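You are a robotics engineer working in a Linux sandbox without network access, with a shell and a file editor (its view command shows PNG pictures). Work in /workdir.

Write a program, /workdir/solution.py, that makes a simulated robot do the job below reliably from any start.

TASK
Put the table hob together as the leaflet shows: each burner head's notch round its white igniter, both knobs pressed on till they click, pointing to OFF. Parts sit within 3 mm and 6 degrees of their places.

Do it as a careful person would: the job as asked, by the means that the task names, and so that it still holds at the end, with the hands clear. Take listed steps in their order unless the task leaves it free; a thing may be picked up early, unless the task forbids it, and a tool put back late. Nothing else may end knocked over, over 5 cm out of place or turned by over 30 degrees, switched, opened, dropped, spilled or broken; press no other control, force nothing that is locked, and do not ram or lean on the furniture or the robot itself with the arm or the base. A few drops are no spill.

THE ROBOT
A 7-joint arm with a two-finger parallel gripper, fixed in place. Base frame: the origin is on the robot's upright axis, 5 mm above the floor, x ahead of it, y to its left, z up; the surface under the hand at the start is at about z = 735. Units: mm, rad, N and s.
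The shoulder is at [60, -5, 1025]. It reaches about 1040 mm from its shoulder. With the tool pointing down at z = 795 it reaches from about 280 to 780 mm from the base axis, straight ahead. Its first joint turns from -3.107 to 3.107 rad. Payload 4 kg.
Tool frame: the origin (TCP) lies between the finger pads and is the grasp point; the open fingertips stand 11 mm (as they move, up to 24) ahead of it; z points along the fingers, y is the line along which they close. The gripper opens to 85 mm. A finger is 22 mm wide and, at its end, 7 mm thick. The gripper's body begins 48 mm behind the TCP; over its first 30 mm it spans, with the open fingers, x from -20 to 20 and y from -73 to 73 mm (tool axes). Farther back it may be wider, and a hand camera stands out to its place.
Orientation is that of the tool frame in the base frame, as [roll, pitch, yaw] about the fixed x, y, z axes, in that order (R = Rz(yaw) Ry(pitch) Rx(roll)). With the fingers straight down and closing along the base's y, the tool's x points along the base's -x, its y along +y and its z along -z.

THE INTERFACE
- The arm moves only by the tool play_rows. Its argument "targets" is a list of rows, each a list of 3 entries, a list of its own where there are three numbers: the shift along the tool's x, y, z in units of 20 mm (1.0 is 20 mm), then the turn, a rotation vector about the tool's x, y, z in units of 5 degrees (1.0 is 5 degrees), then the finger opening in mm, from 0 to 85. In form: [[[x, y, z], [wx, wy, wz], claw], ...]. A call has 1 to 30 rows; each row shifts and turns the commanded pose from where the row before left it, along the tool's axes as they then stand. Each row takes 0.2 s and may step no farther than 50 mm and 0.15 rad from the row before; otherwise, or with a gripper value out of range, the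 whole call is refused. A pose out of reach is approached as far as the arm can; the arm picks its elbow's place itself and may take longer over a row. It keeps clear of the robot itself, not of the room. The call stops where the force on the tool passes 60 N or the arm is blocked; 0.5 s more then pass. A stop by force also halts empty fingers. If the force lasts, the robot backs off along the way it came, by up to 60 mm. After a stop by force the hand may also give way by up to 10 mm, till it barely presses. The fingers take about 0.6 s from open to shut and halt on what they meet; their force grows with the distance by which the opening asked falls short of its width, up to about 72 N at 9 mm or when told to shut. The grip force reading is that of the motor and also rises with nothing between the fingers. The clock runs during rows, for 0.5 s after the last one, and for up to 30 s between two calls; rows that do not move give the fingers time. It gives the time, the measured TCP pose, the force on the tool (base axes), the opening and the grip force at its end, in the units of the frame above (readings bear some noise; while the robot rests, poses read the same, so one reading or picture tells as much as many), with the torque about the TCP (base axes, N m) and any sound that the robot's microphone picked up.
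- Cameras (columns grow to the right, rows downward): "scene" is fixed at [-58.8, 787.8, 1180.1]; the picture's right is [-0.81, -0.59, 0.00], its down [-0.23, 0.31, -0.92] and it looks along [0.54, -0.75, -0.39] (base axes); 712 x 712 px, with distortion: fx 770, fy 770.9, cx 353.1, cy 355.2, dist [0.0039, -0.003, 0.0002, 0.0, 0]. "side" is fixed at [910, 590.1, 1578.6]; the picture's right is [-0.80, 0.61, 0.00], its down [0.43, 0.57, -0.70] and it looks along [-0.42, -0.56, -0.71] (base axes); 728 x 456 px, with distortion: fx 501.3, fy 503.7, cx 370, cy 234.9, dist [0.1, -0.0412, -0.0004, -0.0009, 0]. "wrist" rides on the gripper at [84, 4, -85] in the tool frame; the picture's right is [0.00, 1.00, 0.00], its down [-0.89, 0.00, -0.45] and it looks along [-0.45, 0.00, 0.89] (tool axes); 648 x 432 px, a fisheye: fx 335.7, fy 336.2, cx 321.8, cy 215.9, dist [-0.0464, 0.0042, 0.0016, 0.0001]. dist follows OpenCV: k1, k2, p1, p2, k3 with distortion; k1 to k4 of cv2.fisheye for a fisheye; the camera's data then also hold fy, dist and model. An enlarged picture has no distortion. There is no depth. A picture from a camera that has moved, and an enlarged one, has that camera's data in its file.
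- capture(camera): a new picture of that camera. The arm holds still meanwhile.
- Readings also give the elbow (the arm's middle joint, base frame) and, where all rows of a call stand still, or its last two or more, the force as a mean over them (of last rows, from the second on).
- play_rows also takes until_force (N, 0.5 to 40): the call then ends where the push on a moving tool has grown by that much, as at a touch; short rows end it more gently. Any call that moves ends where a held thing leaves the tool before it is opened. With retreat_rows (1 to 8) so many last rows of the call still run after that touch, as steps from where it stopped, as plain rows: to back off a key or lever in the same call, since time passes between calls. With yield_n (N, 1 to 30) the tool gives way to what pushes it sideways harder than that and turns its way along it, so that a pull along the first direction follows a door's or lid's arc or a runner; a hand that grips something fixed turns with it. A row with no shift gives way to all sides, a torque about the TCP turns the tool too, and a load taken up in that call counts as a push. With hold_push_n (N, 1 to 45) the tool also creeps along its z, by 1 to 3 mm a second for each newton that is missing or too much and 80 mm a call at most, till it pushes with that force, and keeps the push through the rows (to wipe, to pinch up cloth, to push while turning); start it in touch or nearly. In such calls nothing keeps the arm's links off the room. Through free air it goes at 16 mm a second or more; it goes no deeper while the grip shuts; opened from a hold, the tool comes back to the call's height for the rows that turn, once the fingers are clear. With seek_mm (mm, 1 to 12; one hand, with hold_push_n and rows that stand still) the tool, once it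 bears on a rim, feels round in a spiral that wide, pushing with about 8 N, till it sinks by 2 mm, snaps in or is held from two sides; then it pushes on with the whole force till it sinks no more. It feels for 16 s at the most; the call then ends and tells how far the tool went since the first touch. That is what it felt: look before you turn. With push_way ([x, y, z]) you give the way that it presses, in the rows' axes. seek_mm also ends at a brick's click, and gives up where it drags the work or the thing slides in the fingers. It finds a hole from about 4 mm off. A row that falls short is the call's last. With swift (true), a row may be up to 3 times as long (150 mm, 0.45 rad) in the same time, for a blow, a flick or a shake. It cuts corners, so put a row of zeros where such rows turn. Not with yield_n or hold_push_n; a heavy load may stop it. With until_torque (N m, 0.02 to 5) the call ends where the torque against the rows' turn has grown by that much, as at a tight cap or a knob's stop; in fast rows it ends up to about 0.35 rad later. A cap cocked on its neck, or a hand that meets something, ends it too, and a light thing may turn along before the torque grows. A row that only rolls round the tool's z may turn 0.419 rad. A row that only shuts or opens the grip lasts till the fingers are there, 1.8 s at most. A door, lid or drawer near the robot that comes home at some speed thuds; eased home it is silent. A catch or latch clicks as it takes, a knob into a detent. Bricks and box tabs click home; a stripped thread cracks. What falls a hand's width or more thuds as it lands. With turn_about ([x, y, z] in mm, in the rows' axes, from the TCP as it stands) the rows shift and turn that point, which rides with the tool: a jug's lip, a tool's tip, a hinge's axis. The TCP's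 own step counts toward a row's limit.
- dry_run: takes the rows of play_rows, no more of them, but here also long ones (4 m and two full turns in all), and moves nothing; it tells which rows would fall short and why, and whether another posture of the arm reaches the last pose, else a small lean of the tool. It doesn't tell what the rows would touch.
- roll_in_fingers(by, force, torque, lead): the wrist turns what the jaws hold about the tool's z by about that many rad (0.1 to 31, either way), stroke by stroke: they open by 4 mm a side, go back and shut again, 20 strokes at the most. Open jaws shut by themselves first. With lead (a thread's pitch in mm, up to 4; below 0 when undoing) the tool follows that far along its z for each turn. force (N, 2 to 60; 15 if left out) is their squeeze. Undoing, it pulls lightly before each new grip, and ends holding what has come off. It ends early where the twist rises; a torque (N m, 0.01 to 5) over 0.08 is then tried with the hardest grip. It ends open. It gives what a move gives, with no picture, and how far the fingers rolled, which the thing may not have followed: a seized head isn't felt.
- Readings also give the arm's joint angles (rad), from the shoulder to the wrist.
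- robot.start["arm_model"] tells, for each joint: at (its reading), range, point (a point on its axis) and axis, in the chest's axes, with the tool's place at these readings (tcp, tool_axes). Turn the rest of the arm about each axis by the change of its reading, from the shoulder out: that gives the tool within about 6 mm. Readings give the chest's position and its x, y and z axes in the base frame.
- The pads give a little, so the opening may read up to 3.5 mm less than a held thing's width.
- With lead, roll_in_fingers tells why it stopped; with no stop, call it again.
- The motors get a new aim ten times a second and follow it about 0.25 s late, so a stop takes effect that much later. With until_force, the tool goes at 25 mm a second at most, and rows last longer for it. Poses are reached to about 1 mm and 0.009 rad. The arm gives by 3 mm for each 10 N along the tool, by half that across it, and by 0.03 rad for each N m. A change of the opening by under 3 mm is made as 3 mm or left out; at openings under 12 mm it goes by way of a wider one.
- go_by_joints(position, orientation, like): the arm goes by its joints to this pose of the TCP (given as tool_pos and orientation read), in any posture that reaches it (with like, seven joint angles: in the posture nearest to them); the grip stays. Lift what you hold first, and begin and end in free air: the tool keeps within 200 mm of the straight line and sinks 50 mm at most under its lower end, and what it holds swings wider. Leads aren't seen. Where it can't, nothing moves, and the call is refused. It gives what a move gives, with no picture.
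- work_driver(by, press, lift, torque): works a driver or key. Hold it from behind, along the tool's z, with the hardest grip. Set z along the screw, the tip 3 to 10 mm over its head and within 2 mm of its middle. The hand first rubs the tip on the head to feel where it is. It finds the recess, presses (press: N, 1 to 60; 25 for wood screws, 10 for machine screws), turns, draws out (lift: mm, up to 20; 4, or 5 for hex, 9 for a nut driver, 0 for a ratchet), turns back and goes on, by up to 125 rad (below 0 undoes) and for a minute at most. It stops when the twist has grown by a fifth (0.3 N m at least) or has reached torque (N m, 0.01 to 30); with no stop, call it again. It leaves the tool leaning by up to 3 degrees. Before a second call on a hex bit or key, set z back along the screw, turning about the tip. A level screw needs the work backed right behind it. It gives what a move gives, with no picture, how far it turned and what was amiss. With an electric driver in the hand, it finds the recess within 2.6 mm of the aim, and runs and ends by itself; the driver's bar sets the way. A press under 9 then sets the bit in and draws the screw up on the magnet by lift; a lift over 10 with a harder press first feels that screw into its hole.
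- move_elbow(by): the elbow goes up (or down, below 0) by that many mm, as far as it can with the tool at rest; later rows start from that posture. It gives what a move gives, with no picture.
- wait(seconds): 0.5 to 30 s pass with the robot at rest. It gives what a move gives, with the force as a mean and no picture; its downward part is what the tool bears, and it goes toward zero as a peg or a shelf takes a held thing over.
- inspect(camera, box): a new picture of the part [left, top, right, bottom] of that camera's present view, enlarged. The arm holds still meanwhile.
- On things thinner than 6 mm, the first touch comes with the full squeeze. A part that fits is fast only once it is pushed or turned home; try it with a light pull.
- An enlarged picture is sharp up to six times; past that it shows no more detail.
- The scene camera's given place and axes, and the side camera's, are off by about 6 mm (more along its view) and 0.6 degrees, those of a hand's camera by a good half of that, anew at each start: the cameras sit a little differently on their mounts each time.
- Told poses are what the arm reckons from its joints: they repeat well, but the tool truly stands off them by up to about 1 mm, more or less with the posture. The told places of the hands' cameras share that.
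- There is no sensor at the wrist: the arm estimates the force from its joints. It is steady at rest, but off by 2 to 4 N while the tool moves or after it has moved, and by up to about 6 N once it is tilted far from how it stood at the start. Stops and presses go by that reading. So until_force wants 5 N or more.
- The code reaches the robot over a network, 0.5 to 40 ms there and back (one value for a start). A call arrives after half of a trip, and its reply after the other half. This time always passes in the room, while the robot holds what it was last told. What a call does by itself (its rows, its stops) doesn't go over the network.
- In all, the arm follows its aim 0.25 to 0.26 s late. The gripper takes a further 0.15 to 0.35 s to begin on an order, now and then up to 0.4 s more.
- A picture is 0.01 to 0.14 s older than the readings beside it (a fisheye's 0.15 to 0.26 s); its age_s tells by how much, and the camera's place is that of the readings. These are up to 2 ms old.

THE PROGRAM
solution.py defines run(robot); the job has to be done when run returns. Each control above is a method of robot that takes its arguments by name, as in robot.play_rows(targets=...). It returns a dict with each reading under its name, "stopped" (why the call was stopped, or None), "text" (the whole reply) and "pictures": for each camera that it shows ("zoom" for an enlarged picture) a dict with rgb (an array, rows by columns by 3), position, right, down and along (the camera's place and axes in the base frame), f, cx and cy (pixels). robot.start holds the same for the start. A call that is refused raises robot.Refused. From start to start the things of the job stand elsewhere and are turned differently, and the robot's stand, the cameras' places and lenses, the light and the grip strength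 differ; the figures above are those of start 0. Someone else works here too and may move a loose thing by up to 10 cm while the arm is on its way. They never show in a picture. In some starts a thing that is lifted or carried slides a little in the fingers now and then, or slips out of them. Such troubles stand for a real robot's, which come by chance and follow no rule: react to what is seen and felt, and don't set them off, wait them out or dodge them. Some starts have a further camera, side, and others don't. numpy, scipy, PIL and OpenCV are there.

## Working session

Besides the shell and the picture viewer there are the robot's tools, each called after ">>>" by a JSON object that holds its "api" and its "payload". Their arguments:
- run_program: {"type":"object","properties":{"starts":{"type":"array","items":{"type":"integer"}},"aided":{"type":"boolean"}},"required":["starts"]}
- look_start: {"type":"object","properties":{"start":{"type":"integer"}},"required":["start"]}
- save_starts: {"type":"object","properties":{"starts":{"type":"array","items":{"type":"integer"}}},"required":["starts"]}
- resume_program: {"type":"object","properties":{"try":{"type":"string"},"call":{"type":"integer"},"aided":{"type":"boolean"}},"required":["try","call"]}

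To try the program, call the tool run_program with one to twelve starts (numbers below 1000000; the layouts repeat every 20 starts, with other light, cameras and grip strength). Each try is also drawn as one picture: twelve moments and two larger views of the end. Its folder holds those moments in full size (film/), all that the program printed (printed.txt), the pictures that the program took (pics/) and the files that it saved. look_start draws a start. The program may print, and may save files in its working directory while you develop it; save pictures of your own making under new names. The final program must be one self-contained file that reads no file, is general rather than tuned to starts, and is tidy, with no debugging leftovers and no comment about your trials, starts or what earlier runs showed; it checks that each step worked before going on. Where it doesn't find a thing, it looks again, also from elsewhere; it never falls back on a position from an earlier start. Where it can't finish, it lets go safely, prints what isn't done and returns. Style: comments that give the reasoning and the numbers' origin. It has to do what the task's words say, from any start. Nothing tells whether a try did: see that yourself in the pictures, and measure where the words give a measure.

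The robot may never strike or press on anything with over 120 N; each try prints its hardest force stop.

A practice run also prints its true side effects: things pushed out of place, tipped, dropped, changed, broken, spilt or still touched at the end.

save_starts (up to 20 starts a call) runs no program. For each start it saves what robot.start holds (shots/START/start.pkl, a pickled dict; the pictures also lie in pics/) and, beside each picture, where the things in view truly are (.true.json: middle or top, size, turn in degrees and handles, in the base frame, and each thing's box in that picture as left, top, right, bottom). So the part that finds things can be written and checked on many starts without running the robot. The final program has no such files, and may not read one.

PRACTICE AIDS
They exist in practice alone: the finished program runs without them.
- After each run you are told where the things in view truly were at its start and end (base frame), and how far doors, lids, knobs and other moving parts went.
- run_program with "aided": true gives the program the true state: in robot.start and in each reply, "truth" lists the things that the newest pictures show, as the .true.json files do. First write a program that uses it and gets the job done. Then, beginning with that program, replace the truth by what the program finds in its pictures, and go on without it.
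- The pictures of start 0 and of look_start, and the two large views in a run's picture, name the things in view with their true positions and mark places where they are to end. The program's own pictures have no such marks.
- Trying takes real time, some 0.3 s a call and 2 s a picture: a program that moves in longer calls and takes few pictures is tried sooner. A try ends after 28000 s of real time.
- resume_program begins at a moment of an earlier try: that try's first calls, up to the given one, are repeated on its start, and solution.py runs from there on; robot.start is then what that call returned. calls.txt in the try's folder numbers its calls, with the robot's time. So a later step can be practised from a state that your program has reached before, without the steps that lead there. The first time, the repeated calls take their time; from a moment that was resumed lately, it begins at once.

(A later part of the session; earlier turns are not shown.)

```bash
sed -n 480,985p /workdir/solution.py
```

```text
    return T


def through_lens(picture, points):
    """Pixels of points given in the camera's frame."""
    x, y, z = np.moveaxis(points, -1, 0)
    if picture.get("model") == "fisheye":
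        r = np.maximum(np.hypot(x, y), 1e-9)
        angle = np.arctan2(r, z)
        gain = angle * np.polyval([*picture["dist"][3::-1], 1], angle ** 2) / r
    else:
        # The fixed cameras only give a first bearing, so their slight distortion is left out.
        gain = 1 / np.maximum(z, 1e-3)
    return np.stack([picture["f"] * x * gain + picture["cx"],
                     picture.get("fy", picture["f"]) * y * gain + picture["cy"]], axis=-1)


def sample(image, pixels):
    return cv2.remap(image, pixels.astype(np.float32), None, cv2.INTER_LINEAR)


class View:
    """A wrist picture with its camera's pose, the hand in it and its edge strengths."""

    def __init__(self, picture, camera, hand):
        self.picture, self.camera, self.hand = picture, camera, hand
        # The root evens out the contrast of edges in shade and in sunlight.
        self.tone = cv2.GaussianBlur(np.sqrt(picture["rgb"].astype(np.float32) + 8), (0, 0), 1.0)
        gx = cv2.Scharr(self.tone, cv2.CV_32F, 1, 0) / 32
        gy = cv2.Scharr(self.tone, cv2.CV_32F, 0, 1) / 32
        self.tensor = np.dstack([dot(gx, gx), dot(gx, gy), dot(gy, gy), self.tone.mean(2)])
        # An edge counts half when it is this strong: well over the camera's grain.
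        self.faint = 0.06 + 2.0 * np.sqrt(np.median(self.tensor[..., 0] + self.tensor[..., 2]))

    @property
    def eye(self):
        return self.camera[:3, 3]

    def pixels(self, points):
        return through_lens(self.picture, apply(inv(self.camera), points))

    def inside(self, pixels):
        height, width = self.tone.shape[:2]
        return np.all((pixels > 3) & (pixels < (width - 4, height - 4)), axis=-1)

    def shows(self, thing):
        return self.inside(self.pixels(thing.points)).mean() > 0.8

    def edges_of(self, thing, others=()):
        """The thing's visible edge samples: own places, pixels, outward normals, is outline."""
        own, out, outline = thing.shape.seen_from(thing.to_own(self.eye))
        points = thing.to_base(own)
        pixels = self.pixels(points)
        tangent = np.cross(unit(points - self.eye), out @ thing.T[:3, :3].T)
        along = unit(self.pixels(points + 0.2 * tangent) - pixels)
        keep = self.inside(pixels)
        if thing.shape is not OPEN_PADS:
            keep &= ~self.hand.hides(points, self.eye, 1.0)
        for other in others:
            keep &= ~other.hides(points, self.eye, -0.35)
        return own[keep], pixels[keep], along[keep, ::-1] * [1, -1], outline[keep]

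    def edges_near(self, pixels, normals, dark_inside, reach):
        """Offsets and weights (0 to 1) of the picture's edges along each normal."""
        steps = np.arange(-reach - 1, reach + 2.0)
        g = sample(self.tensor, pixels[:, None] + steps[:, None] * normals[:, None])
        nx, ny = normals[:, :1], normals[:, 1:]
        across = np.maximum(g[..., 0] * nx * nx + 2 * g[..., 1] * nx * ny + g[..., 2] * ny * ny, 0)
        slope = np.sqrt(across)
        before, here, after = slope[:, :-2], slope[:, 1:-1], slope[:, 2:]
        peak = (here > before) & (here >= after)
        shift = peak * 0.5 * (after - before) / np.maximum(2 * here - before - after, 1e-6)
        # An edge that runs over 22 degrees off the expected way counts for nothing.
        power = np.maximum(across - 6 * (g[..., 0] + g[..., 2] - across), 0)[:, 1:-1]
        # Only a glint can make a black thing lighter than its ground.
        reverse = dark_inside[:, None] & (g[:, 2:, 3] < g[:, :-2, 3])
        return steps[1:-1] + shift, peak * (1 - 0.75 * reverse) * power / (power + self.faint ** 2)


class Match:
    """The picture edges of one view that lie near a thing's expected edges."""

    def __init__(self, view, thing, others, blur):
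        self.view, self.thing = view, thing
        self.own, self.pixels, self.normals, outline = view.edges_of(thing, others)
        if len(self.own):
            depth = apply(inv(view.camera), thing.to_base(self.own))[:, 2].mean()
            self.per_mm = view.picture["f"] / max(depth, 40)
            self.blur = max(blur * self.per_mm, 0.9)
            self.offsets, self.weights = view.edges_near(
                self.pixels, self.normals, outline & thing.shape.black, np.ceil(3 * self.blur))

    def moved(self, by):
        """How far each sample moves along its normal as thing (0:7) and camera (7:13) change."""
        thing = self.thing if self.thing.shape is OPEN_PADS else self.thing.changed(by)
        points = apply(inv(self.view.camera @ pose(by[7:10], by[10:])), thing.to_base(self.own))
        return dot(through_lens(self.view.picture, points) - self.pixels, self.normals)

    def pull(self, moved):
        """For each sample: the offset of the edges that draw it, and how strongly (0 to 1)."""
        w = self.weights * np.exp(-0.5 * ((self.offsets - moved[:, None]) / self.blur) ** 2)
        return dot(w * w, self.offsets) / (dot(w, w) + 1e-12), w.max(1)


def matches_of(thing, views, others, blur):
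    found = [Match(view, thing, others, blur) for view in views]
    return [match for match in found if len(match.own)]


def borne_out(thing, views, others, blur):
    """For each visible edge sample: how clearly (0 to 1) its picture has an edge there."""
    matches = matches_of(thing, views, others, blur)
    return np.concatenate([[]] + [match.pull(np.zeros(len(match.own)))[1] for match in matches])


def agreement(thing, views, others=(), blur=0.35):
    """The share (0 to 1) of the thing's visible edges that the pictures bear out."""
    samples = borne_out(thing, views, others, blur)
    return samples.sum() / max(len(samples), 40)


def evidence(thing, views, others):
    """Like agreement, but a pose that explains more edges wins.

    Views from several postures differ by some 0.7 mm; chance then bears out a third of the edges.
    """
    return np.sum(borne_out(thing, views, others, 0.7) - 1 / 3)


def fit(thing, views, freedoms, blurs, others=(), camera_spread=np.zeros(6)):
    """Draws a thing onto the pictures' edges, from coarse blurs (mm) to fine ones.

    Each row of freedoms is a way in which it may be off (see Thing.changed), as long as is
    likely. camera_spread frees the camera's seat too: the open pads then count as well, since
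    they tie the camera to the fingers, and the views are corrected.
    """
    basis = block_diag(freedoms, np.diag(camera_spread))
    basis = basis[basis.any(axis=1)]
    total = np.zeros(len(basis))
    for blur in blurs:
        matches = matches_of(thing, views, others, blur)
        if camera_spread.any():
            for view in views:
                matches += matches_of(Thing(OPEN_PADS, view.hand.T), [view], (), blur)
        slopes = [np.column_stack([m.moved(1e-3 * by) for by in basis]) * 1e3 for m in matches]
        x = np.zeros(len(basis))
        for _ in range(8):
            A, b = np.eye(len(basis)), -total
            for match, J in zip(matches, slopes):
                target, w = match.pull(J @ x)
                # Neighbouring samples err alike, so each is trusted less than its blur says.
                w = w / (2 * match.blur) ** 2
                A, b = A + J.T @ (J * w[:, None]), b + J.T @ (w * target)
            x = np.linalg.solve(A, b)
        total, step = total + x, x @ basis
        thing = thing.changed(step)
        for view in views:
            view.camera = view.camera @ pose(step[7:10], step[10:])
    return thing


def loose(side=0.0, height=0.0, tilt=0.0, yaw=0.0, scale=0.0):
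    return np.diag([side, side, height, tilt, tilt, yaw, scale])


def plane_grid(middle, half, step):
    """Points of a level square; rows run along the base's y, columns along its x."""
    ticks = np.arange(-half, half + step / 2, step)
    x, y = np.meshgrid(ticks, ticks)
    return np.dstack([x, y, 0 * x]) + middle


# ---------------------------------------------------------------------------
# Finding things
# ---------------------------------------------------------------------------

COARSE = (2, 1.5, 1.1, 0.8, 0.5, 0.3)    # blurs for a guess that is up to 4 mm off
FINE = (1.1, 0.8, 0.5, 0.3, 0.2)         # and for one that is up to 2 mm off


def blue_patch(picture, camera, height, narrowest=20):
    """Middle, yaw and length of the largest blue patch on a level plane, or None."""
    step = 4
    grid = plane_grid((300, 0, height), 800, step)
    seen = apply(inv(camera), grid)
    rgb = sample(cv2.GaussianBlur(picture["rgb"], (0, 0), 1.5), through_lens(picture, seen))
    red, _, blue = np.moveaxis(rgb.astype(float), -1, 0)
    blueness = (blue - red) / (blue + red + 30) * (unit(seen)[..., 2] > 0.4)
    # The boards may look bluish too, but never half as much as the hob's enamel.
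    mask = (blueness > max(0.13, 0.55 * cv2.blur(blueness, (15, 15)).max())).astype(np.uint8)
    mask = cv2.morphologyEx(mask, cv2.MORPH_OPEN, np.ones((narrowest // step,) * 2, np.uint8))
    outlines = cv2.findContours(mask, cv2.RETR_EXTERNAL, cv2.CHAIN_APPROX_SIMPLE)[0]
    outline = max(outlines, key=cv2.contourArea, default=None)
    if outline is None or cv2.contourArea(outline) * step ** 2 < 0.2 * 360 * 220:
        return None
    middle, sides, degrees = cv2.minAreaRect(outline)
    yaw = np.radians(degrees + 90 * (sides[0] < sides[1]))
    return grid[0, 0] + step * np.append(middle, 0), yaw, step * (max(sides) + 1)


def find_hob(view, height):
    """The hob in one view from above, taking its top to lie at this height; or None."""
    # Wide patches keep out bluish glints; but round fitted parts only narrow strips are left.
    patches = [blue_patch(view.picture, view.camera, height, narrowest) for narrowest in (20, 4)]
    # The burners lie 28 mm behind the top's middle. Glare may shorten the patch.
    guesses = [Thing(HOB, spin(yaw + flip, middle) @ pose((0, 28 * scale, 0)), scale)
               for middle, yaw, length in filter(None, patches)
               for flip in (0, np.pi) for scale in (np.clip(length / 360, 0.85, 1.15), 1.0)]
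    fits = [fit(guess, [view], loose(20, 0, 0, 0.1, 0.06), (12, 8, 5, 3, 2, 1, 0.5)) for guess in guesses]
    return max(fits, key=lambda hob: agreement(hob, [view]), default=None)


def calibrate(hob, views):
    """Fits the hob and the camera's true seat together to views from several sides.

    The seat is told to be off by some 3 mm and 0.3 degrees (0.006 rad).
    """
    levels = [Thing(HOB, raised(hob.T, by), hob.scale * (1 - by / (views[0].eye[2] - hob.place[2])))
              for by in range(-30, 31, 6)]
    hob = max(levels, key=lambda level: agreement(level, views, blur=4))
    for shape, blurs in ((HOB, (6, 4, 3, 2, 1.4)), (FITTINGS, (1.4, 1, 0.7, 0.5, 0.3, 0.2))):
        hob = fit(Thing(shape, hob.T, hob.scale), views, loose(5, 10, 0.003, 0.02, 0.03), blurs,
                  camera_spread=np.repeat([3.5, 0.006], 3))
    return Thing(HOB, hob.T, hob.scale)


def ring_scores(view, grid, radius):
    """For each point of a level 1 mm grid: how well a circle round it shows."""
    pixels = view.pixels(grid)
    flat = sample(view.tone, pixels)
    flat -= cv2.GaussianBlur(flat, (0, 0), 2.0)     # soft shadows and shading drop out
    gx, gy = (cv2.Scharr(flat, cv2.CV_32F, i, 1 - i) / 32 for i in (1, 0))
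    xx, xy, yy = dot(gx, gx), dot(gx, gy), dot(gy, gy)
    weight = view.inside(pixels) / (xx + yy + 9 * view.faint ** 2)
    x, y, _ = np.moveaxis(plane_grid((0, 0, 0), int(radius) + 4, 1.0), -1, 0)
    ring = np.exp(-0.5 * ((np.hypot(x, y) - radius) / (0.6 + 0.012 * radius)) ** 2)
    # Directions enter by their double angle, so that light-on-dark equals dark-on-light.
    angle = 2 * np.arctan2(y, x)
    return sum(cv2.filter2D(field * weight, -1, ring * wave / ring.sum(), borderType=cv2.BORDER_CONSTANT)
               for field, wave in ((xx - yy, np.cos(angle)), (2 * xy, np.sin(angle))))


def best_of(things, views, others, blur=0.35):
    return max(things, key=lambda thing: agreement(thing, views, others, blur))


def turned_to_fit(thing, views, others, most=np.pi):
    """The thing, turned about its axis to where its notch, mark or arms show best."""
    steps = round(min(thing.shape.period / 2, most) / 0.08)
    yaws = 0.08 * np.arange(-steps, steps + 1)
    return best_of([thing.at(thing.T @ spin(yaw)) for yaw in yaws], views, others, 0.7)


def refine(thing, views, others, blurs=FINE):
    return fit(thing, views, loose(3, 3, 0.1, 0.05 * bool(thing.shape.period)), blurs, others)


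def settle(thing, views, others):
    """Fits a part that lies within some 3 mm of a guess, turned any way, maybe leaning."""
    thing = fit(thing, views, loose(2, 1), (1.5, 0.8), others)
    return refine(turned_to_fit(thing, views, others), views, others, COARSE)


def candidates(view, shape, scale, middle, half, others, count):
    """The likeliest poses of a part that stands near middle, up to 5 mm higher or lower."""
    grid = plane_grid(middle, half, 1.0)
    score = sum(ring_scores(view, grid + UP * z * scale, r * scale) for r, z in shape.rings)
    peaks = score == cv2.dilate(score, np.ones((7, 7)))
    guesses = [Thing(shape, pose(place + (view.eye - place) * rise / (view.eye - place)[2]), scale)
               for place in grid[peaks][np.argsort(-score[peaks])[:30]] for rise in (-BOARD / 2, BOARD / 2)]
    guesses = sorted(filter(view.shows, guesses), key=lambda guess: -agreement(guess, [view], others, 1.2))
    return [settle(guess, [view], others) for guess in guesses[:count]]


def examine(thing, views, others):
    """A thorough fit: from the leans that one side on a board gives, then from all round."""
    lean = min(BOARD / (1.3 * thing.shape.radius), 0.26)
    ways = [spin(yaw)[:3, 0] for yaw in np.arange(8) * np.pi / 4]
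    pivot = UP * np.mean([z for _, z in thing.shape.rings])
    upright = spin(yaw_of(thing.T), -pivot * thing.scale)
    guesses = [thing.at(pose(thing.to_base(pivot), lean * way) @ upright) for way in [0 * UP] + ways]
    fits = [settle(guess, views, others) for guess in guesses] + [refine(thing, views, others)]
    thing = best_of(fits, views, others)
    fits = [refine(thing.at(pose(4 * way) @ thing.T), views, others, COARSE) for way in ways + [UP, -UP]]
    return refine(best_of([thing] + fits, views, others), views, others)


def busyness(views, grid, radius):
    """For each point of a grid: how clearly the views show edges of all directions round it.

    A straight edge scores nothing, so this picks out small things whichever way up they lie.
    """
    total = count = 0
    for view in views:
        xx, xy, yy, _ = np.moveaxis(view.tensor, -1, 0)
        ways = np.dstack([xx + yy, xx - yy, 2 * xy]) / (xx + yy + 4 * view.faint ** 2)[..., None]
        blur = 0.6 * radius * view.picture["f"] / norm(grid.mean((0, 1)) - view.eye)
        pixels = view.pixels(grid)
        mean = sample(cv2.GaussianBlur(ways * ways[..., :1], (0, 0), blur), pixels)
        total += view.inside(pixels) * np.sqrt(np.abs(mean[..., 0] - norm(mean[..., 1:], axis=-1)))
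        count += view.inside(pixels)
    return total / np.maximum(count, 3)


def fits_any_way_up(shape, scale, middle, doubt, views, others):
    """The best fits of a part whose middle is known within doubt mm, and its attitude not at all."""
    # An icosahedron's 60 turns leave no attitude over 45 degrees from one; the skew spreads the axes.
    turns = Rotation.create_group("I") * Rotation.from_rotvec((0.2, 0.15, 0))
    guesses = [Thing(shape, pose(middle, turn) @ pose(-UP * shape.height * scale / 2), scale)
               for turn in turns.as_rotvec()]
    freedoms = loose(doubt, doubt, 0.3, 0.3 * bool(shape.period))
    fits = [fit(guess, views, freedoms, np.geomspace(doubt / 2, 1, 6), others) for guess in guesses]
    best = []
    for thing in sorted(fits, key=lambda thing: -evidence(thing, views, others)):
        if all(norm(thing.to_base(20 * UP) - other.to_base(20 * UP)) > 3 for other in best):
            best.append(thing)
    return [settle(thing, views, others) for thing in best[:3]]


# ---------------------------------------------------------------------------
# The arm
# ---------------------------------------------------------------------------

class Arm:
    """Moves the tool to poses in the base frame and takes wrist pictures."""

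    def __init__(self, robot):
        self.robot = robot
        self.opening = 85.0
        self.heard = ""
        self.note(robot.start)
        model = robot.start["arm_model"]
        points = np.array(model["point"])
        self.shoulder = np.append(points[0, :2], points[1, 2]) + robot.start["chest position"]
        self.links = norm(np.diff([points[1], points[3], points[5], model["tcp"]], axis=0), axis=1)
        self.lens = robot.start["pictures"]["wrist"]
        self.told_mount = inv(self.T) @ camera_pose(self.lens)
        self.mount_error = np.eye(4)    # from the camera's told pose to its true one
        self.wrist = Shape(12.0)        # what stands out behind the gripper, as the scene shows it
        self.wrist.box((-22, -22, -45), (22, 22, 2), at=self.told_mount)
        self.wrist.box((-46, -46, -260), (95, 46, -150))
        self.wrist.box((-50, -50, -360), (50, 50, -260))

    def call(self, control, **arguments):
        try:
            return getattr(self.robot, control)(**arguments)
        except self.robot.Refused as refusal:
            raise Trouble(f"the robot refused {control} ({refusal})") from refusal

    def note(self, reply):
        self.reply = reply
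        self.T = pose(reply["tool_pos"], Rotation.from_euler("xyz", reply["orientation"]).as_rotvec())
        self.angles = np.array(reply["joint angles"])
        self.width = reply["width"]
        self.heard += str(reply.get("heard", ""))
        self.at_rest = False

    @property
    def mount(self):
        return self.told_mount @ self.mount_error

    def bearing(self, place):
        return np.arctan2(place[1] - self.shoulder[1], place[0] - self.shoulder[0])

    def posture(self, T):
        """Joint angles for a tool pose with the elbow straight up (small offsets ignored)."""
        upper, fore, hand = self.links
        wrist = T[:3, 3] - hand * T[:3, 2]
        span = norm(wrist - self.shoulder)
        bend = np.arccos(np.clip((span ** 2 - upper ** 2 - fore ** 2) / (2 * upper * fore), -1, 1))
        lean = (np.arccos((wrist - self.shoulder)[2] / span)
                - np.arctan2(fore * np.sin(bend), upper + fore * np.cos(bend)))
        R = inv(spin(self.bearing(wrist)) @ pose(turn=(0, lean + bend, 0))) @ T @ spin(np.pi)
        return np.array([self.bearing(wrist), lean, 0.0, bend, -np.arctan2(R[1, 2], R[0, 2]),
                         tilt_of(R), -np.arctan2(R[2, 1], -R[2, 0])])

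    def strain(self, T):
        """0 for an easy pose, growing toward the joints' ends, and infinite beyond them."""
        _, _, _, bend, twist, wrist, roll = np.abs(self.posture(T))
        if not (0.25 < bend < 2.45 and 0.25 < wrist < 1.97 and twist < 1.6):
            return np.inf
        near = [(0.7 - bend) / 0.3, (bend - 2.2) / 0.2, (0.6 - wrist) / 0.25, (wrist - 1.7) / 0.2,
                (twist - 0.7) / 0.6, (roll - 2.0) / 0.6]
        return float(np.sum(np.maximum(near, 0) ** 2) + 0.05 * roll ** 2)

    def path(self, start, goal, step=40.0):
        """Poses along a straight way, turning the way round that the last joint allows."""
        def heading(T, roll):
            q = self.posture(T)
            return q[0] + roll + wrap(yaw_of(T) - q[0] - roll)

        yaw = heading(goal, self.posture(goal)[6]) - heading(start, self.angles[6])
        if abs(wrap(yaw)) < 0.2 and norm(goal[:3, 3] - start[:3, 3]) < 200:
            yaw = wrap(yaw)     # a small correction is left to the elbow, even at the joint's end
        rest = turn_of(inv(start) @ spin(-yaw) @ goal)
        shift = goal[:3, 3] - start[:3, 3]
        # A row may turn by 0.15 rad at most.
        count = int(max(norm(shift) / step, (abs(yaw) + norm(rest)) / 0.14)) + 1
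        poses = []
        for t in np.arange(1, count + 1) / count:
            poses.append(spin(yaw * t) @ start @ pose(turn=rest * t))
            poses[-1][:3, 3] = start[:3, 3] + shift * t
        return poses

    def play(self, poses, **options):
        """Runs through poses from the measured one; False if a call was stopped."""
        rows = []
        for before, after in zip([self.T] + poses, poses):
            change = inv(before) @ after
            rows.append([(change[:3, 3] / 20).tolist(), (np.degrees(turn_of(change)) / 5).tolist(),
                         float(self.opening)])
        for first in range(0, len(rows), 30):
            self.note(self.call("play_rows", targets=rows[first:first + 30], **options))
            if self.reply["stopped"]:
                return False
        return True

    def move(self, goal, step=40.0, **options):
        return self.play(self.path(self.T, goal, step), **options)

    def rest(self):
        # The arm settles for about a second, and a picture may be 0.26 s old.
        if not self.at_rest:
            self.note(self.call("wait", seconds=0.9))
            self.at_rest = True

    def go(self, goal, step=40.0, within=3.0, **options):
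        """A move through free air, corrected till the tool is within that many mm."""
        for _ in range(4):
            if self.off(goal) < within:
                return
            if not self.move(goal, step, **options):
                raise Trouble(f"the arm was stopped ({self.reply['stopped']})")
            if within < 1:
                self.rest()
        if self.off(goal) > 4 * within:
            raise Trouble("the arm fell short of a pose")

    def off(self, goal):
        return apart(self.T, goal)

    def swing(self, goal):
        """Goes by the joints, which also brings the elbow up; only for high, free air."""
        self.note(self.call(
            "go_by_joints", position=goal[:3, 3].tolist(), like=np.clip(self.posture(goal), -3, 3).tolist(),
            orientation=Rotation.from_matrix(goal[:3, :3]).as_euler("xyz").tolist()))

    def set_fingers(self, opening):
        self.opening = float(np.clip(opening, 0, 85))
        self.play([self.T] * 3)

    def holds_something(self):
        self.rest()     # which also lets emptied fingers close
        return self.width > self.opening + 0.8

    def hand(self):
        return Thing(hand_shape(np.clip(self.width, 0, 85)), self.T)

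    def bulk(self, T, width):
        """Points all over the hand, the camera and the wrist for a tool pose."""
        return apply(T, np.vstack([hand_shape(width).edges[::2, :3], self.wrist.edges[:, :3]]))

    def look(self, middle=None, radius=None):
        """The whole wrist picture, or an enlarged one of a ball round a point."""
        self.rest()
        if middle is None:
            picture = self.call("capture", camera="wrist")["pictures"]["wrist"]
        else:
            seen = apply(inv(self.T @ self.mount), middle)
            half = self.lens["f"] * np.arctan(radius / norm(seen))
            size = np.array(self.lens["rgb"].shape[1::-1])
            centre = np.clip(through_lens(self.lens, seen), 20, size - 20)
            box = np.clip([centre - half, centre + half], 0, size - 1).astype(int)
            picture = self.call("inspect", camera="wrist", box=box.ravel().tolist())["pictures"]["zoom"]
        return View(picture, camera_pose(picture) @ self.mount_error, self.hand())

    def viewpoint(self, target, distance, yaw, pitch):
        """A tool pose that has the target mid-way between the picture's top and the fingers."""
        return hand_down(yaw, pitch, target) @ pose(-self.mount[:3, 3] - distance * SIGHT)


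SIGHT = np.array([-0.26, 0.0, 0.966])   # that line of sight, in the tool frame


# ---------------------------------------------------------------------------
# The table: what lies where
# ---------------------------------------------------------------------------

SURE = 0.5      # a part shows 0.55 to 0.9 of its edges, a chance likeness under 0.45
SEEN = 0.35     # enough where a part is expected to the millimetre


class Table:
    """The hob, the loose parts and the fitted ones, as they were last seen."""

    def __init__(self, hob):
        self.hob = hob
        self.loose = []
        self.fitted = {}    # by seat
        # No wall can stand within the hull of the robot and of the things that were seen.
        self.open_ground = np.vstack([hob.points[:, :2], (0, 150), (0, -150)])

    @property
    def top(self):
        return self.hob.place[2] - HOB_HEIGHT * self.hob.scale
```

```bash
sed -n 985,1360p /workdir/solution.py
```

```text
    def others(self, *but):
        return [thing for thing in (self.hob, *self.loose, *self.fitted.values()) if thing not in but]

    def add(self, thing):
        self.loose.append(thing)
        self.open_ground = np.vstack([self.open_ground, thing.points[::5, :2]])

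    def missing(self, shape):
        return (sum(seat.shape is shape for seat in SEATS)
                - sum(thing.shape is shape for thing in self.others()))

    def seat_pose(self, seat):
        return self.hob.T @ pose(np.array(seat.place) * self.hob.scale)

    def landmarks(self):
        """The hob's fittings as one thing with the fitted parts, which hide more and more of them."""
        hob = self.hob
        parts = [Thing(part.shape, pose(hob.to_own(part.place), turn_of(inv(hob.T) @ part.T)))
                 for part in self.fitted.values()]
        return Thing(Assembly([Thing(FITTINGS, pose()), *parts]), hob.T, hob.scale)

    def mark_fitted(self, seat, views, within):
        """Whether the views show a part within that many mm of its seat; if so, it is noted."""
        self.fitted.pop(seat, None)
        others, period = self.others(), seat.shape.period
        guesses = [Thing(seat.shape, self.seat_pose(seat) @ spin(yaw), self.hob.scale)
                   for yaw in ((0, -0.12, 0.12, -0.24, 0.24) if period else (0,))]
        fits = [fit(guess, views, loose(2, 1, 0, 0.05 * bool(period)), COARSE, others) for guess in guesses]
        level = best_of(fits, views, others)
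        # One view tells a lean poorly, and glare may hide a mark, so a pose that leans
        # or is turned further counts only where it fits clearly better.
        rival = refine(turned_to_fit(level, views, others), views, others, COARSE)
        shown = agreement(level, views, others) > max(SEEN, agreement(rival, views, others) - 0.15)
        # Against the hob as these same views show it, the arm's errors drop out.
        self.follow_hob(self.hob.T, views, loose(1), [level])
        error = inv(self.seat_pose(seat)) @ level.T
        if shown and norm(error[:3, 3]) < within and abs(yaw_of(error)) < np.radians(5):
            self.fitted[seat] = level
        return seat in self.fitted

    def follow_hob(self, guess, views, freedoms, others=()):
        """Fits the hob anew and moves the fitted parts with it; False if it doesn't show."""
        seen = fit(self.landmarks().at(guess), views, freedoms, COARSE, others)
        if agreement(seen, views, others) < SEEN:
            return False
        change = seen.T @ inv(self.hob.T)
        self.fitted = {seat: part.at(change @ part.T) for seat, part in self.fitted.items()}
        self.hob = self.hob.at(seen.T)
        return True

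    def overlap(self, thing):
        """The largest share of a thing's edges that would lie in the table or in another thing."""
        points = thing.points + 3 * UP
        return max([np.mean(points[:, 2] < self.top - 5)]
                   + [np.mean(other.distance(points) == 0) for other in self.others()])

    def is_free(self, thing):
        """Whether a part can lie there: not in anything, and not round another part."""
        return self.overlap(thing) < 0.03 and all(norm((other.middle - thing.middle)[:2]) > 20
                                                  for other in self.others(self.hob))

    def scan(self, areas):
        """Looks for the missing parts in (view, middle, half size) areas."""
        # In this order, each kind is known before another one could be mistaken for it.
        for shape in (SUPPORT, DISH, LARGE_CAP, SMALL_CAP, KNOB, LARGE_HEAD, SMALL_HEAD):
            if not self.missing(shape):
                continue
            others = self.others()
            found = [(agreement(thing, [view], others), thing, view) for view, middle, half in areas
                     for thing in candidates(view, shape, self.hob.scale, middle, half, others, 4)]
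            for share, thing, view in sorted(found, key=lambda entry: -entry[0]):
                if share > 0.3 and self.missing(shape) and self.is_free(thing):
                    if share < SURE:
                        thing = examine(thing, [view], others)
                    if agreement(thing, [view], others) > SURE and self.is_free(thing):
                        self.add(thing)

    def busy_spots(self, views, middle, radius):
        """Where a small part may have come to rest, the likeliest places first."""
        grids = np.array([plane_grid((*middle[:2], self.top + z), 220, 4.0) for z in range(5, 130, 6)])
        places = grids.reshape(-1, 3)
        gap = np.min([places[:, 2] - self.top] + [thing.distance(places) for thing in self.others()], axis=0)
        rests = (gap > 3) & (gap < radius + BOARD + 4)
        for thing in self.others(self.hob):
            rests &= norm(places - thing.middle, axis=1) > 20
        score = (busyness(views, np.vstack(grids), radius).ravel() * rests).reshape(grids.shape[:3])
        best = score.max(0)
        peaks = (score == cv2.dilate(best, np.ones((7, 7)))) & (score > 0)
        return grids[peaks][np.argsort(-score[peaks])]

    def stray(self, shape, views, middle):
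        """The likeliest pose of a part that may lie on anything and any way up; or None."""
        others, scale = self.others(), self.hob.scale
        levels = [(*middle[:2], self.top + z) for z in range(4, 110, 16)]
        found = [refine(thing, views, others, (4, 3) + COARSE) for view, level in product(views[::2], levels)
                 for thing in candidates(view, shape, scale, level, 180, others, 3)]
        part = self.likeliest(found, views)
        for spot in self.busy_spots(views, middle, shape.radius * scale)[:8 * shape.tumbles]:
            if part is None or agreement(part, views, others) < SURE:
                found += fits_any_way_up(shape, scale, spot, 12, views, others)
                part = self.likeliest(found, views)
        return part

    def likeliest(self, parts, views):
        """Of poses for one part, the best one that runs into nothing known; or None."""
        def merit(part):    # the leaflet's drawings and the other things on the table look alike too
            return evidence(part, views, others) - 15 * self.trespass(part.middle[None])

        others = self.others()
        twins = [other.middle for other in others if parts and other.shape is parts[0].shape]
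        parts = [part for part in parts if self.overlap(part) < 0.15 and merit(part) > 0
                 and all(norm(part.middle - twin) > 10 for twin in twins)]
        return max(parts, key=merit, default=None)

    def clearance(self, points, *but):
        return min(thing.distance(points).min() for thing in self.others(*but))

    def trespass(self, points):
        """A cost for reaching toward a wall, or toward the leaflet behind the hob."""
        sides = ConvexHull(self.open_ground).equations
        outside = (points[:, :2] @ sides[:, :2].T + sides[:, 2]).max()
        # The leaflet is about as long as the hob, may stand off to a side, and leans back.
        x, y, z = self.hob.to_own(points).T
        behind = np.minimum(330 - np.abs(x), y - 120 - 0.5 * (z + HOB_HEIGHT)).max()
        return max(outside, 0) / 15 + max(behind, 0) / 15


# ---------------------------------------------------------------------------
# The job
# ---------------------------------------------------------------------------

GAP = 7.0           # room between each open pad and a part
ROUND_SIDE = 20.0   # wider grips are on a round side, narrower ones on a wall, an arm or a ridge

# hold: the tool's pose in the part's frame; turn: the part's turn on its seat.
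Plan = namedtuple("Plan", "hold width turn")
# taken_at: the tool's pose at the grip; height: the TCP's, for the part to clear everything.
Load = namedtuple("Load", "taken_at height")


def hovering(part, plan, room):
    """The tool's pose on its way to a hold, with that much room between fingertips and part."""
    over = part.shape.height * part.scale + room + fingertip(plan.width) - plan.hold[2, 3]
    return backed_off(part.T @ plan.hold, over)


def measure_hob(arm, spot):
    """Looks for the hob round a spot on its top's level, and calibrates the wrist camera on it."""
    arm.swing(arm.viewpoint(spot, 400, arm.bearing(spot), 0.2))
    view = arm.look()
    hob = find_hob(view, spot[2])
    if hob is None or agreement(hob, [view]) < SEEN:
        raise Trouble("no hob shows there")
    middle = hob.to_base(HOB_MIDDLE)
    views = []
    # Near and far, left and right: that tells the camera's seat and the hob's size apart.
    for distance, yaw, pitch in ((400, 0, 0.2), (200, 0, 0.25), (260, 1.7, -0.3),
                                 (220, 0, -0.2), (260, -1.7, -0.3)):
        arm.go(arm.viewpoint(middle, distance, arm.bearing(middle) + yaw, pitch))
        views.append(arm.look(middle, 0.55 * distance))
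        views += [arm.look(hob.to_base((x, 0, 10)), 65) for x in (-BURNER_X, BURNER_X)]
    hob = calibrate(hob, views)
    if min(agreement(hob, views[first:first + 3]) for first in range(0, len(views), 3)) < SEEN:
        raise Trouble("the views of the hob disagree")
    arm.mount_error = inv(camera_pose(views[0].picture)) @ views[0].camera
    return hob


def locate_hob(arm):
    """Tries where the first pictures show something blue, then ahead and to both sides."""
    height = 735 + HOB_HEIGHT   # the table is told to lie at about z = 735
    patches = [blue_patch(picture, camera_pose(picture), height)
               for picture in arm.robot.start["pictures"].values()]
    spots = [patch[0] for patch in patches if patch]
    spots += [apply(spin(bearing), (480, 0, height)) for bearing in (0, 0.6, -0.6)]
    for spot in spots:
        if arm.strain(arm.viewpoint(spot, 400, arm.bearing(spot), 0.2)) < 10:
            with suppress(Trouble):
                return measure_hob(arm, spot)
    raise Trouble("the hob was not found")


class Job:
    def __init__(self, arm):
        self.arm = arm
        self.table = Table(locate_hob(arm))
        self.scale = self.table.hob.scale
        self.load = None    # while the fingers are shut on a part
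        self.vacated = []   # the poses from which parts were taken
        self.tried = []     # the tool poses of all grips begun so far
        self.last_seen = self.table.hob.place     # where the present part was last seen or held

    # --- moving about ---

    def travel(self, goal):
        """Goes up, over everything and down, turning only over the table's open middle."""
        arm, table = self.arm, self.table
        # Fitted pan supports stand 115 mm high, and the fingertips up to 24 mm under the TCP.
        height = self.load.height if self.load else table.top + 175
        way = [raised(T, max(height - T[2, 3], 0)) for T in (arm.T, goal)]
        if apart(*way) > 150 or norm(turn_of(inv(arm.T) @ goal)) > 0.6:
            # A load keeps to its goal's lane, so that a knob doesn't pass over the burners.
            lane = np.clip(table.hob.to_own(goal[:3, 3])[1], SPINDLE_Y if self.load else -40, 40)
            for T in way[:]:
                x, y, _ = table.hob.to_base((np.clip(table.hob.to_own(T[:3, 3])[0], -300, 300), lane, 0))
                # Upright, since a leaning hand that turns takes the wrist through straight.
                way.insert(-1, hand_down(yaw_of(T), 0, (x, y, T[2, 3])))
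        for T in way:
            arm.go(T, 25 if self.load else 40)
        if goal[2, 3] < height:     # down among the things, by feel
            arm.go(goal, 10, until_force=15)

    def lookout(self):
        """A pose high over the hob."""
        middle = self.table.hob.to_base(HOB_MIDDLE)
        return self.arm.viewpoint(middle, 400, self.arm.bearing(middle), 0.2)

    def withdraw(self):
        with suppress(Trouble):     # anywhere on the way up is clear too
            self.travel(self.lookout())

    def straighten(self):
        """Undoes an elbow that has wandered to a side, or a wrist that has bent over."""
        arm = self.arm
        if not self.load and (abs(arm.angles[2]) > 1.0 or arm.angles[5] < 0.25):
            self.withdraw()
            if arm.off(self.lookout()) < 80:
                with suppress(Trouble):     # if it is refused, the work goes on in this posture
                    arm.swing(self.lookout())

    def look_from_above(self, target, distance, radius, lean=(0, 0)):
        """An enlarged picture from an easy pose, its line of sight leaning as asked."""
        arm, table = self.arm, self.table
        poses = [arm.viewpoint(target, distance, arm.bearing(target) + yaw, pitch)
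                 for yaw in np.arange(-1.8, 1.9, 0.6) for pitch in np.arange(-0.3, 0.9, 0.1)]
        poses.sort(key=lambda T: arm.strain(T) + table.trespass(arm.bulk(T, 85))
                   + 25 * norm((T[:3, :3] @ SIGHT)[:2] - lean) ** 2)
        for T in poses:
            if arm.strain(T) < np.inf and table.clearance(arm.bulk(T, 85)) > 20:
                self.straighten()
                self.travel(T)
                return arm.look(target, radius)
        raise Trouble("the camera can't be brought over the place")

    def look_all_round(self, target, distance, radius):
        """Pictures along the hob's four diagonals, so that its sides hide nothing from all."""
        views = []
        for quarter in range(4):
            lean = 0.45 * (self.table.hob.T @ spin((quarter + 0.5) * np.pi / 2))[:2, 0]
            with suppress(Trouble):
                views.append(self.look_from_above(target, distance, radius, lean))
        if len(views) < 2:
            raise Trouble("the place can't be seen from two sides")
        return views

    # --- finding the parts ---

    def area(self, place, distance, half):
        middle = np.append(place[:2], self.table.top + BOARD / 2)
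        return self.look_from_above(middle, distance, half), middle, half

    def survey(self):
        """Looks beside the hob, and if parts are still missing, again from other places."""
        table = self.table
        for spots in (((360, -110), (360, 60)), ((250, -170), (470, -30), (250, 150))):
            if any(table.missing(seat.shape) for seat in SEATS):
                areas = []
                for side, (x, y) in product((1, -1), spots):
                    with suppress(Trouble):     # the areas overlap, so one can be spared
                        areas.append(self.area(apply(table.hob.T, (side * x, y, 0)), 400, 230))
                table.scan(areas)

    def hunt(self, shape):
        """A part that went astray, sought where the hand left it and then all round the hob."""
        table, others = self.table, self.table.others()
        corners = [table.hob.to_base((x, y, 0)) for x in (-220, 220) for y in (-130, 110)]
        for place in [self.last_seen] + sorted(corners, key=lambda corner: norm(corner - self.last_seen)):
            middle = np.append(place[:2], table.top + 40)
            with suppress(Trouble):
                part = table.stray(shape, self.look_all_round(middle, 330, 180), middle)
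                if part:
                    # Only from close by can a part's underside be told from its top.
                    views = self.look_all_round(part.middle, 280, part.radius + 25)
                    fits = fits_any_way_up(shape, self.scale, part.middle, 8, views, others)
                    part = table.likeliest([settle(part, views, others)] + fits, views)
                    if part and agreement(part, views, others, 0.7) > SURE:
                        return part
        raise Trouble("the stray part was not found")

    def locate(self, seat):
        """The nearest loose part for a seat, freshly fitted, and the view that shows it."""
        table = self.table
        for _ in range(4):
            if not any(thing.shape is seat.shape for thing in table.loose):
                self.survey()
            parts = [thing for thing in table.loose if thing.shape is seat.shape]
            if not parts:
                break
            part = min(parts, key=lambda thing: norm(thing.place - table.seat_pose(seat)[:3, 3]))
            self.last_seen = part.place
            # It, or a neighbour, may have been moved by up to 100 mm.
            area = self.area(part.place, 280, 115 + part.radius)
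            for thing in [thing for thing in table.loose if area[0].shows(thing)]:
                others = table.others(thing)
                if agreement(refine(thing, area[:1], others, COARSE), area[:1], others) < SEEN:
                    table.loose.remove(thing)
            table.scan([area])
            if part in table.loose:
                table.loose.remove(part)
                view = self.arm.look(part.middle, part.radius + 22)
                part = examine(part, [view], table.others())
                if agreement(part, [view], table.others()) > SURE:
                    table.add(part)
                    return part, view
        raise Trouble("the part was not found")

    # --- picking ---

    def crowding(self, T, width, part):
        """A cost for how near the open hand comes to anything but the part, on its way to T."""
        table = self.table
        way = [backed_off(T, by) for by in np.linspace(0, 45, 1 + int(15 * abs(T[2, 1])))]
        points = np.vstack([self.arm.bulk(step, min(width + 2 * GAP, 85)) for step in way])
        room = table.clearance(points, part)
        sunk = max(table.top + 0.5 - points[:, 2].min(), 0)
        cost = (max(12 - room, 0) / 3) ** 2 + 5 * sunk + table.trespass(points)
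        # Nothing else, such as a dish's wall, may come between the pads as they shut.
        # Only if it can't be helped may the tips touch down, up to 3 mm early.
        sweep = apply(T, pads_sweep(width, GAP))
        for rise, penalty in ((0 * UP, 25), (3 * UP, 100)):
            if table.clearance(points + rise, part) < 1.0 or table.clearance(sweep + rise, part) == 0:
                cost += penalty
        # A grip that was tried in vain may fail again: through glare, or something in the way.
        return cost + 2.5 * sum(apart(T, other) < 20 for other in self.tried) ** 2

    def plan(self, part, seat):
        """The hold that is easiest and roomiest both where the part lies and at its seat."""
        arm, seat_pose = self.arm, self.table.seat_pose(seat)
        options = []
        for grip in grips_of(part.shape):
            width = grip.width * self.scale
            # Leaning about the closing line adds reach. A corner of the 22 mm pads then dips,
            # so the hand rises by that, and takes a round side nearer to that corner.
            for pitch in np.arange(-3, 7) * 0.1:
                aside = np.clip(20 * pitch, -6, 6) * (grip.width > ROUND_SIDE)
                tips = grip.tips * self.scale + UP * (11 - abs(aside)) * abs(np.sin(pitch))
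                hold = hand_down(grip.yaw, pitch, tips) @ pose((aside, 0, -fingertip(width)))
                cost = (grip.cost + (pitch / 0.2) ** 2 + arm.strain(part.T @ hold)
                        + arm.strain(raised(part.T @ hold, 110)))
                if cost < np.inf:
                    options += [(cost + arm.strain(seat_pose @ spin(turn) @ hold), Plan(hold, width, turn))
                                for turn in np.arange(0, 6.2, part.shape.period or np.pi / 4)]
        best, lowest = None, np.inf
        for cost, plan in sorted(options, key=lambda option: option[0]):
            if cost >= lowest:
                break
            for T in (part.T, seat_pose @ spin(plan.turn)):
                if cost < lowest:
                    cost += self.crowding(T @ plan.hold, plan.width, part)
            if cost < lowest:
                best, lowest = plan, cost
        if lowest > 100:
            raise Trouble("the hand can't get at the part")
        return best

    def approach(self, part, plan, views):
        """Brings the open hand over a part, and corrects the part's pose by a slanting look.

        With the earlier views that gives height and lean, and shows if the part was moved.
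        """
        arm, others = self.arm, self.table.others(part)
        self.tried.append(part.T @ plan.hold)
        arm.set_fingers(plan.width + 2 * GAP)
        self.travel(hovering(part, plan, 15))
        views.append(arm.look(part.middle, part.radius + 15))
```

```bash
sed -n 1360,1720p /workdir/solution.py
```

```text
        views.append(arm.look(part.middle, part.radius + 15))
        seen = examine(part, views, others)
        # The postures' errors differ by a millimetre or two; the present one's count.
        fits = [fit(seen, [view], loose(0.7), FINE, others) for view in views]
        if min(agreement(thing, [view], others) for thing, view in zip(fits, views)) < SEEN:
            raise Trouble("the part is no longer where it was")
        part.T = fits[-1].T

    def pick(self, seat):
        """Grips a part for the seat, and returns the plan."""
        part, view = self.locate(seat)
        views = [view]
        for _ in range(3):
            plan, planned_for = self.plan(part, seat), part.T
            self.approach(part, plan, views)
            if abs(yaw_of(inv(planned_for) @ part.T)) < 0.3:
                self.arm.go(hovering(part, plan, 7), 10, 0.6, until_force=15)
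                self.table.loose.remove(part)
                self.grip(part, part.T @ plan.hold, plan.width)
                self.vacated.append(part.T)
                return plan
        raise Trouble("the views disagree on how the part is turned")

    def grip(self, part, T, width, slack=3):
        """Slides the open fingers on to a pose, and shuts them on a part that is this wide."""
        arm = self.arm
        with suppress(Trouble):     # the tips may well touch down at the very end
            arm.go(T, 3, 0.6, until_force=10)
        if arm.off(T) > slack:
            raise Trouble("the fingers did not get down to the part")
        highest = max(thing.points[:, 2].max() for thing in self.table.others())
        # It will be carried as it lies now, with the hand upright, and level.
        hangs = max(((part.points - T[:3, 3]) @ down).max() for down in (-UP, T[:3, 2], -part.T[:3, 2]))
        self.load = Load(arm.T, highest + 20 + hangs)
        arm.set_fingers(width - 9)      # 9 mm short gives the full squeeze
        arm.rest()
        if not -3.6 < arm.width - width < 2:
            raise Trouble(f"the grip is {arm.width:.1f} mm wide, not {width:.1f}")

    # --- standing up what has fallen over ---

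    def effort(self, T, width, part):
        """The cost of bringing the hand straight down to a pose."""
        strain = self.arm.strain(T) + self.arm.strain(raised(T, 110))
        return strain + self.crowding(T, width, part) if strain < np.inf else strain

    def plan_turning(self, part):
        """Where the tool takes a fallen part and puts it down more upright, and the grip's width.

        In between, the hand swings about the closing line as far as the table lets it.
        """
        options = []
        for take, width in takes_of(part):
            # Best with the closing line level, and the part in the middle of the pads.
            aside = apply(inv(take), part.middle)[0]
            cost = self.effort(take, width, part) + 5 * abs(take[2, 1]) + abs(aside) / 6
            for put in [hand_down(0, pitch) for pitch in PITCHES if cost < 100]:
                turned = part.at(put @ inv(take) @ part.T)
                put[:3, 3] = -np.append(turned.middle[:2], turned.points[:, 2].min())
                if self.arm.bulk(put, width)[:, 2].min() > -2:      # the part may fall the last 2 mm
                    options.append((cost + 25 * max(tilt_of(turned.T), 0.3), take, put, width))
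        # Where a part lay level, the ground is flat.
        spots = sorted(self.vacated, key=lambda T: 300 * tilt_of(T) - self.table.clearance(T[None, :3, 3]))
        best, lowest = None, 100
        for cost, take, put, width in sorted(options, key=lambda option: option[0]):
            if cost + 1 > lowest:
                break
            for spot, twelfth in product(spots[:4], range(12)):
                T = spin(twelfth * np.pi / 6, spot[:3, 3]) @ put
                total = cost + self.effort(T, width, part)
                if total < lowest:
                    best, lowest = (take, T, width), total
        if best is None:
            raise Trouble("the hand can't get at the fallen part")
        return best

    def turn_up(self, part):
        take, put, width = self.plan_turning(part)
        self.tried.append(take)
        self.arm.set_fingers(width + 2 * GAP)
        self.travel(backed_off(take, 45))
        self.grip(part, take, width, BOARD)     # a finger may come down on a board
        self.travel(raised(put, 25))
        self.lower(raised(put, -5))     # it may have swung in the fingers, so go by feel
        self.release()

    def recover(self, shape):
        """Finds a stray part and stands it up; one that lies on its top needs two turns."""
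        for _ in range(5):
            part = self.hunt(shape)
            self.last_seen = part.place
            if tilt_of(part.T) < 0.5 or not shape.tumbles:
                return self.table.add(part)
            with self.attempt("standing a part up"):
                self.turn_up(part)
        raise Trouble("the fallen part could not be stood up")

    # --- placing ---

    def in_hand(self, shape, plan):
        """Measures how the part sits in the fingers, and corrects the plan for it."""
        arm, others = self.arm, self.table.others()
        if not arm.holds_something():
            raise Trouble("the part slipped out")
        part = Thing(shape, arm.T @ inv(plan.hold), self.scale)
        views = [arm.look(part.middle, part.radius + 18)]
        # Between flat pads it can slide along them and swing about the closing line. Once it
        # hangs by little it also sags, and a round side can roll; a knob's ridge stays square.
        rolls = plan.width > ROUND_SIDE
        play = 0.015 * (rolls or shape is not KNOB)
        x, y, z = plan.hold[:3, :3].T
        tips = apply(plan.hold, UP * (fingertip(plan.width) - 5))
        shifts = [(*shift, 0, 0, 0, 0) for shift in (2 * x, 0.5 * y, 2 * z)]
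        turns = [(*np.cross(tips, turn), *turn, 0) for turn in (play * x, 0.05 * y, play * z)]
        freedoms = np.array(shifts + turns)
        guesses = [part.changed(slide * freedoms[2] + sag * freedoms[3])
                   for slide, sag in product((0, 1.5, 3), (-5, 0, 5))]
        fits = [fit(guess, views, 2 * freedoms, (3,) + COARSE, others) for guess in guesses]
        slid = turned_to_fit(best_of(fits, views, others), views, others, 0.4 * rolls)
        slid = fit(slid, views, freedoms, FINE, others)
        part = fit(part, views, freedoms, FINE, others)
        if agreement(slid, views, others) > agreement(part, views, others) + 0.04:
            part = slid
        # The fingers feel that it is there, so less will do: glare can hide half of its edges.
        if agreement(part, views, others) < 0.8 * SEEN:
            raise Trouble("the part does not show in the hand as it was taken")
        return plan._replace(hold=inv(part.T) @ arm.T)

    def sight_seat(self, seat, part):
        """Where the seat shows from the arm's present posture, whose errors so drop out; or None."""
        arm, table = self.arm, self.table
        views = [arm.look(table.hob.to_base(HOB_MIDDLE), 170),
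                 arm.look(table.hob.to_base(seat.place), seat.shape.radius + 20)]
        if not table.follow_hob(table.hob.T, views, loose(3), [part]):
            return None
        # The close view alone gives the last tenths of a millimetre.
        if not seat.guide:
            fittings, others = Thing(FITTINGS, table.hob.T, self.scale), table.others(table.hob)
            return fit(fittings, views[1:], loose(0.7), FINE, others + [part]).to_base(seat.place)
        # A guide has some play itself, so the aim lies between its middle and the true place.
        guide = table.fitted[seat.guide]
        guide = fit(guide, views[1:], loose(0.7), FINE, table.others(guide) + [part])
        return (guide.place + table.hob.to_base(seat.place)) / 2

    def find_hob_again(self):
        """Looks for the hob from above: where it was, and failing that, all round."""
        table = self.table
        views = [self.look_from_above(table.hob.to_base(HOB_MIDDLE), 330, 190)]
        if not table.follow_hob(table.hob.T, views, loose(3)):
            guess = find_hob(self.arm.look(), table.hob.place[2])
            views = [self.look_from_above(guess.to_base(HOB_MIDDLE), 330, 190)] if guess else []
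            if not (views and table.follow_hob(guess.T, views, loose(3, 0, 0, 0.01))):
                raise Trouble("the hob was lost from sight")

    def carry(self, plan, seat):
        """Brings the part over its seat; returns the plan and the part's pose once seated."""
        arm, table = self.arm, self.table
        arm.go(raised(arm.T, 25), 6)
        plan = self.in_hand(seat.shape, plan)
        for _ in range(3):
            # From 45 mm up, the camera sees past the part to the stud or spindle under it.
            over = raised(table.seat_pose(seat) @ spin(plan.turn), seat.entry * self.scale + 45)
            self.travel(over @ plan.hold)
            plan = self.in_hand(seat.shape, plan)
            aim = self.sight_seat(seat, Thing(seat.shape, arm.T @ inv(plan.hold), self.scale))
            if aim is not None:
                goal = table.seat_pose(seat) @ spin(plan.turn)
                goal[:2, 3] = aim[:2]
                return plan, goal
            self.find_hob_again()
        raise Trouble("the seat was not found")

    def lower(self, goal):
        """Lowers the part till it bears; returns how far the tool stays over the goal."""
        # 2 mm a row: the arm's lag then adds under 10 N. The last millimetre presses with 3 N.
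        self.arm.move(raised(goal, -1), 2, until_force=9)
        self.arm.rest()
        return self.arm.T[2, 3] - goal[2, 3]

    def press(self, force, **options):
        """Pushes straight down, and eases off again so that the hand won't lurch as it opens."""
        arm = self.arm
        down = (-UP @ arm.T[:3, :3]).tolist()
        arm.play([arm.T] * 15, hold_push_n=force, push_way=down, **options)
        arm.play([arm.T] * 8, hold_push_n=3, push_way=down)

    def slip_on(self, shape, seated):
        """Whether the part went over its guide, the tool ending near the given pose."""
        arm = self.arm
        slack = 6 if shape is KNOB else 1.8     # a knob's spring bears from 3 mm over its seat
        if self.lower(seated) > slack and arm.holds_something():
            self.press(10, seek_mm=3)           # it bears on a rim: feel for the way in
        return arm.holds_something() and arm.T[2, 3] - seated[2, 3] < slack

    def latched(self):
        """Whether a catch has clicked, and not popped open again since."""
        heard = self.arm.heard
        return max(heard.rfind("snap"), heard.rfind("click")) > heard.rfind("pop")

    def release(self):
        """Opens the fingers, no wider than needed, and lifts the hand clear."""
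        arm = self.arm
        self.load, self.last_seen = None, arm.T[:3, 3]
        arm.set_fingers(arm.width + 2 * GAP)
        arm.move(raised(arm.T, 60), 10)

    def set_down(self, plan, seat, goal, clicks):
        """Seats the held part, if need be pressing it till it clicks, and lets it go."""
        arm, entry = self.arm, seat.entry * self.scale
        arm.heard = ""
        for _ in range(3):
            arm.go(raised(goal, entry + 9) @ plan.hold, 8, until_force=15)
            plan = self.in_hand(seat.shape, plan)
            arm.go(raised(goal, entry + 3) @ plan.hold, 5, 0.4)
            home = self.slip_on(seat.shape, goal @ plan.hold)
            if home and clicks:
                self.press(44)      # push fits take up to 36 N, and the reading errs by 4
                home = self.latched()
            if home:
                self.release()
                if clicks and not self.latched():
                    raise Trouble("the catch let go again")
                return
        raise Trouble("the part would not go home")

    def check(self, seat, within=2.4):
        """Whether a part sits as asked: seen from here, or in doubt from two more sides.

        The task allows 3 mm and 6 degrees; a little of that is left for errors of sight.
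        """
        table, radius = self.table, seat.shape.radius + 20
        middle = apply(table.seat_pose(seat), UP * seat.shape.height / 2)
        if table.mark_fitted(seat, [self.arm.look(middle, radius)], within):
            return True
        self.find_hob_again()
        T = table.seat_pose(seat)
        views = [self.look_from_above(T[:3, 3], 240, radius + 10, side * T[:2, 0]) for side in (0.35, -0.35)]
        return table.mark_fitted(seat, views, within)

    # --- the whole job ---

    def put_back(self):
        """Sets a held part down, if it can where it was taken from."""
        arm, load = self.arm, self.load
        if arm.holds_something() and arm.off(load.taken_at) > 8:
            with suppress(Trouble):
                self.travel(raised(load.taken_at, 25))
            if arm.holds_something():
                self.lower(raised(arm.T, load.taken_at[2, 3] - arm.T[2, 3]))
        self.release()

    @contextmanager
    def attempt(self, what):
        """Starts from a good posture, and after trouble says so and empties the hand."""
        try:
            self.straighten()
            yield
        except Trouble as trouble:
            print(f"{what}: {trouble}")
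            if self.load:
                self.put_back()

    def fit_part(self, seat):
        vain_searches = 0
        for _ in range(10):
            with self.attempt(seat.name):
                plan, goal = self.carry(self.pick(seat), seat)
                if seat.shape is KNOB and plan.width > ROUND_SIDE:
                    # Pressed, it would slide through this grip; on its spindle its ridge is free.
                    self.set_down(plan, seat, goal, clicks=False)
                    self.table.add(Thing(KNOB, goal, self.scale))
                    continue
                self.set_down(plan, seat, goal, clicks=seat.shape is KNOB)
                if self.check(seat):
                    return
                raise Trouble("the part does not sit right")
            with self.attempt("the hob"):
                self.find_hob_again()
            if self.table.missing(seat.shape):
                with self.attempt(seat.name):
                    self.recover(seat.shape)
            vain_searches += self.table.missing(seat.shape) > 0
            if vain_searches == 3:
                break
        raise Trouble(f"the {seat.name} could not be fitted")

    def review(self):
        """What lies on top could still have been brushed off; the rest is held by its seat."""
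        with self.attempt("the hob"):
            self.find_hob_again()
        for seat in SEATS:
            # These have passed a closer look, so here the task's whole 3 mm are allowed.
            if seat.shape in (SUPPORT, KNOB) and not self.check(seat, 3.0):
                self.last_seen = self.table.seat_pose(seat)[:3, 3]
                self.recover(seat.shape)
                self.fit_part(seat)

    def assemble(self):
        self.survey()
        for seat in SEATS:
            self.fit_part(seat)
        self.review()

    def leave(self):
        """Ends with the hand empty and clear of everything."""
        if self.load:
            with suppress(Trouble):
                self.put_back()
        self.withdraw()


def run(robot):
    job = None
    try:
        job = Job(Arm(robot))
        job.assemble()
        print("The hob is put together.")
    except Trouble as trouble:
        left = [seat.name for seat in SEATS if job is None or seat not in job.table.fitted]
        print(f"Stopped, as {trouble}. Not fitted: {', '.join(left) or 'nothing'}.")
    finally:
        if job:
            job.leave()
```

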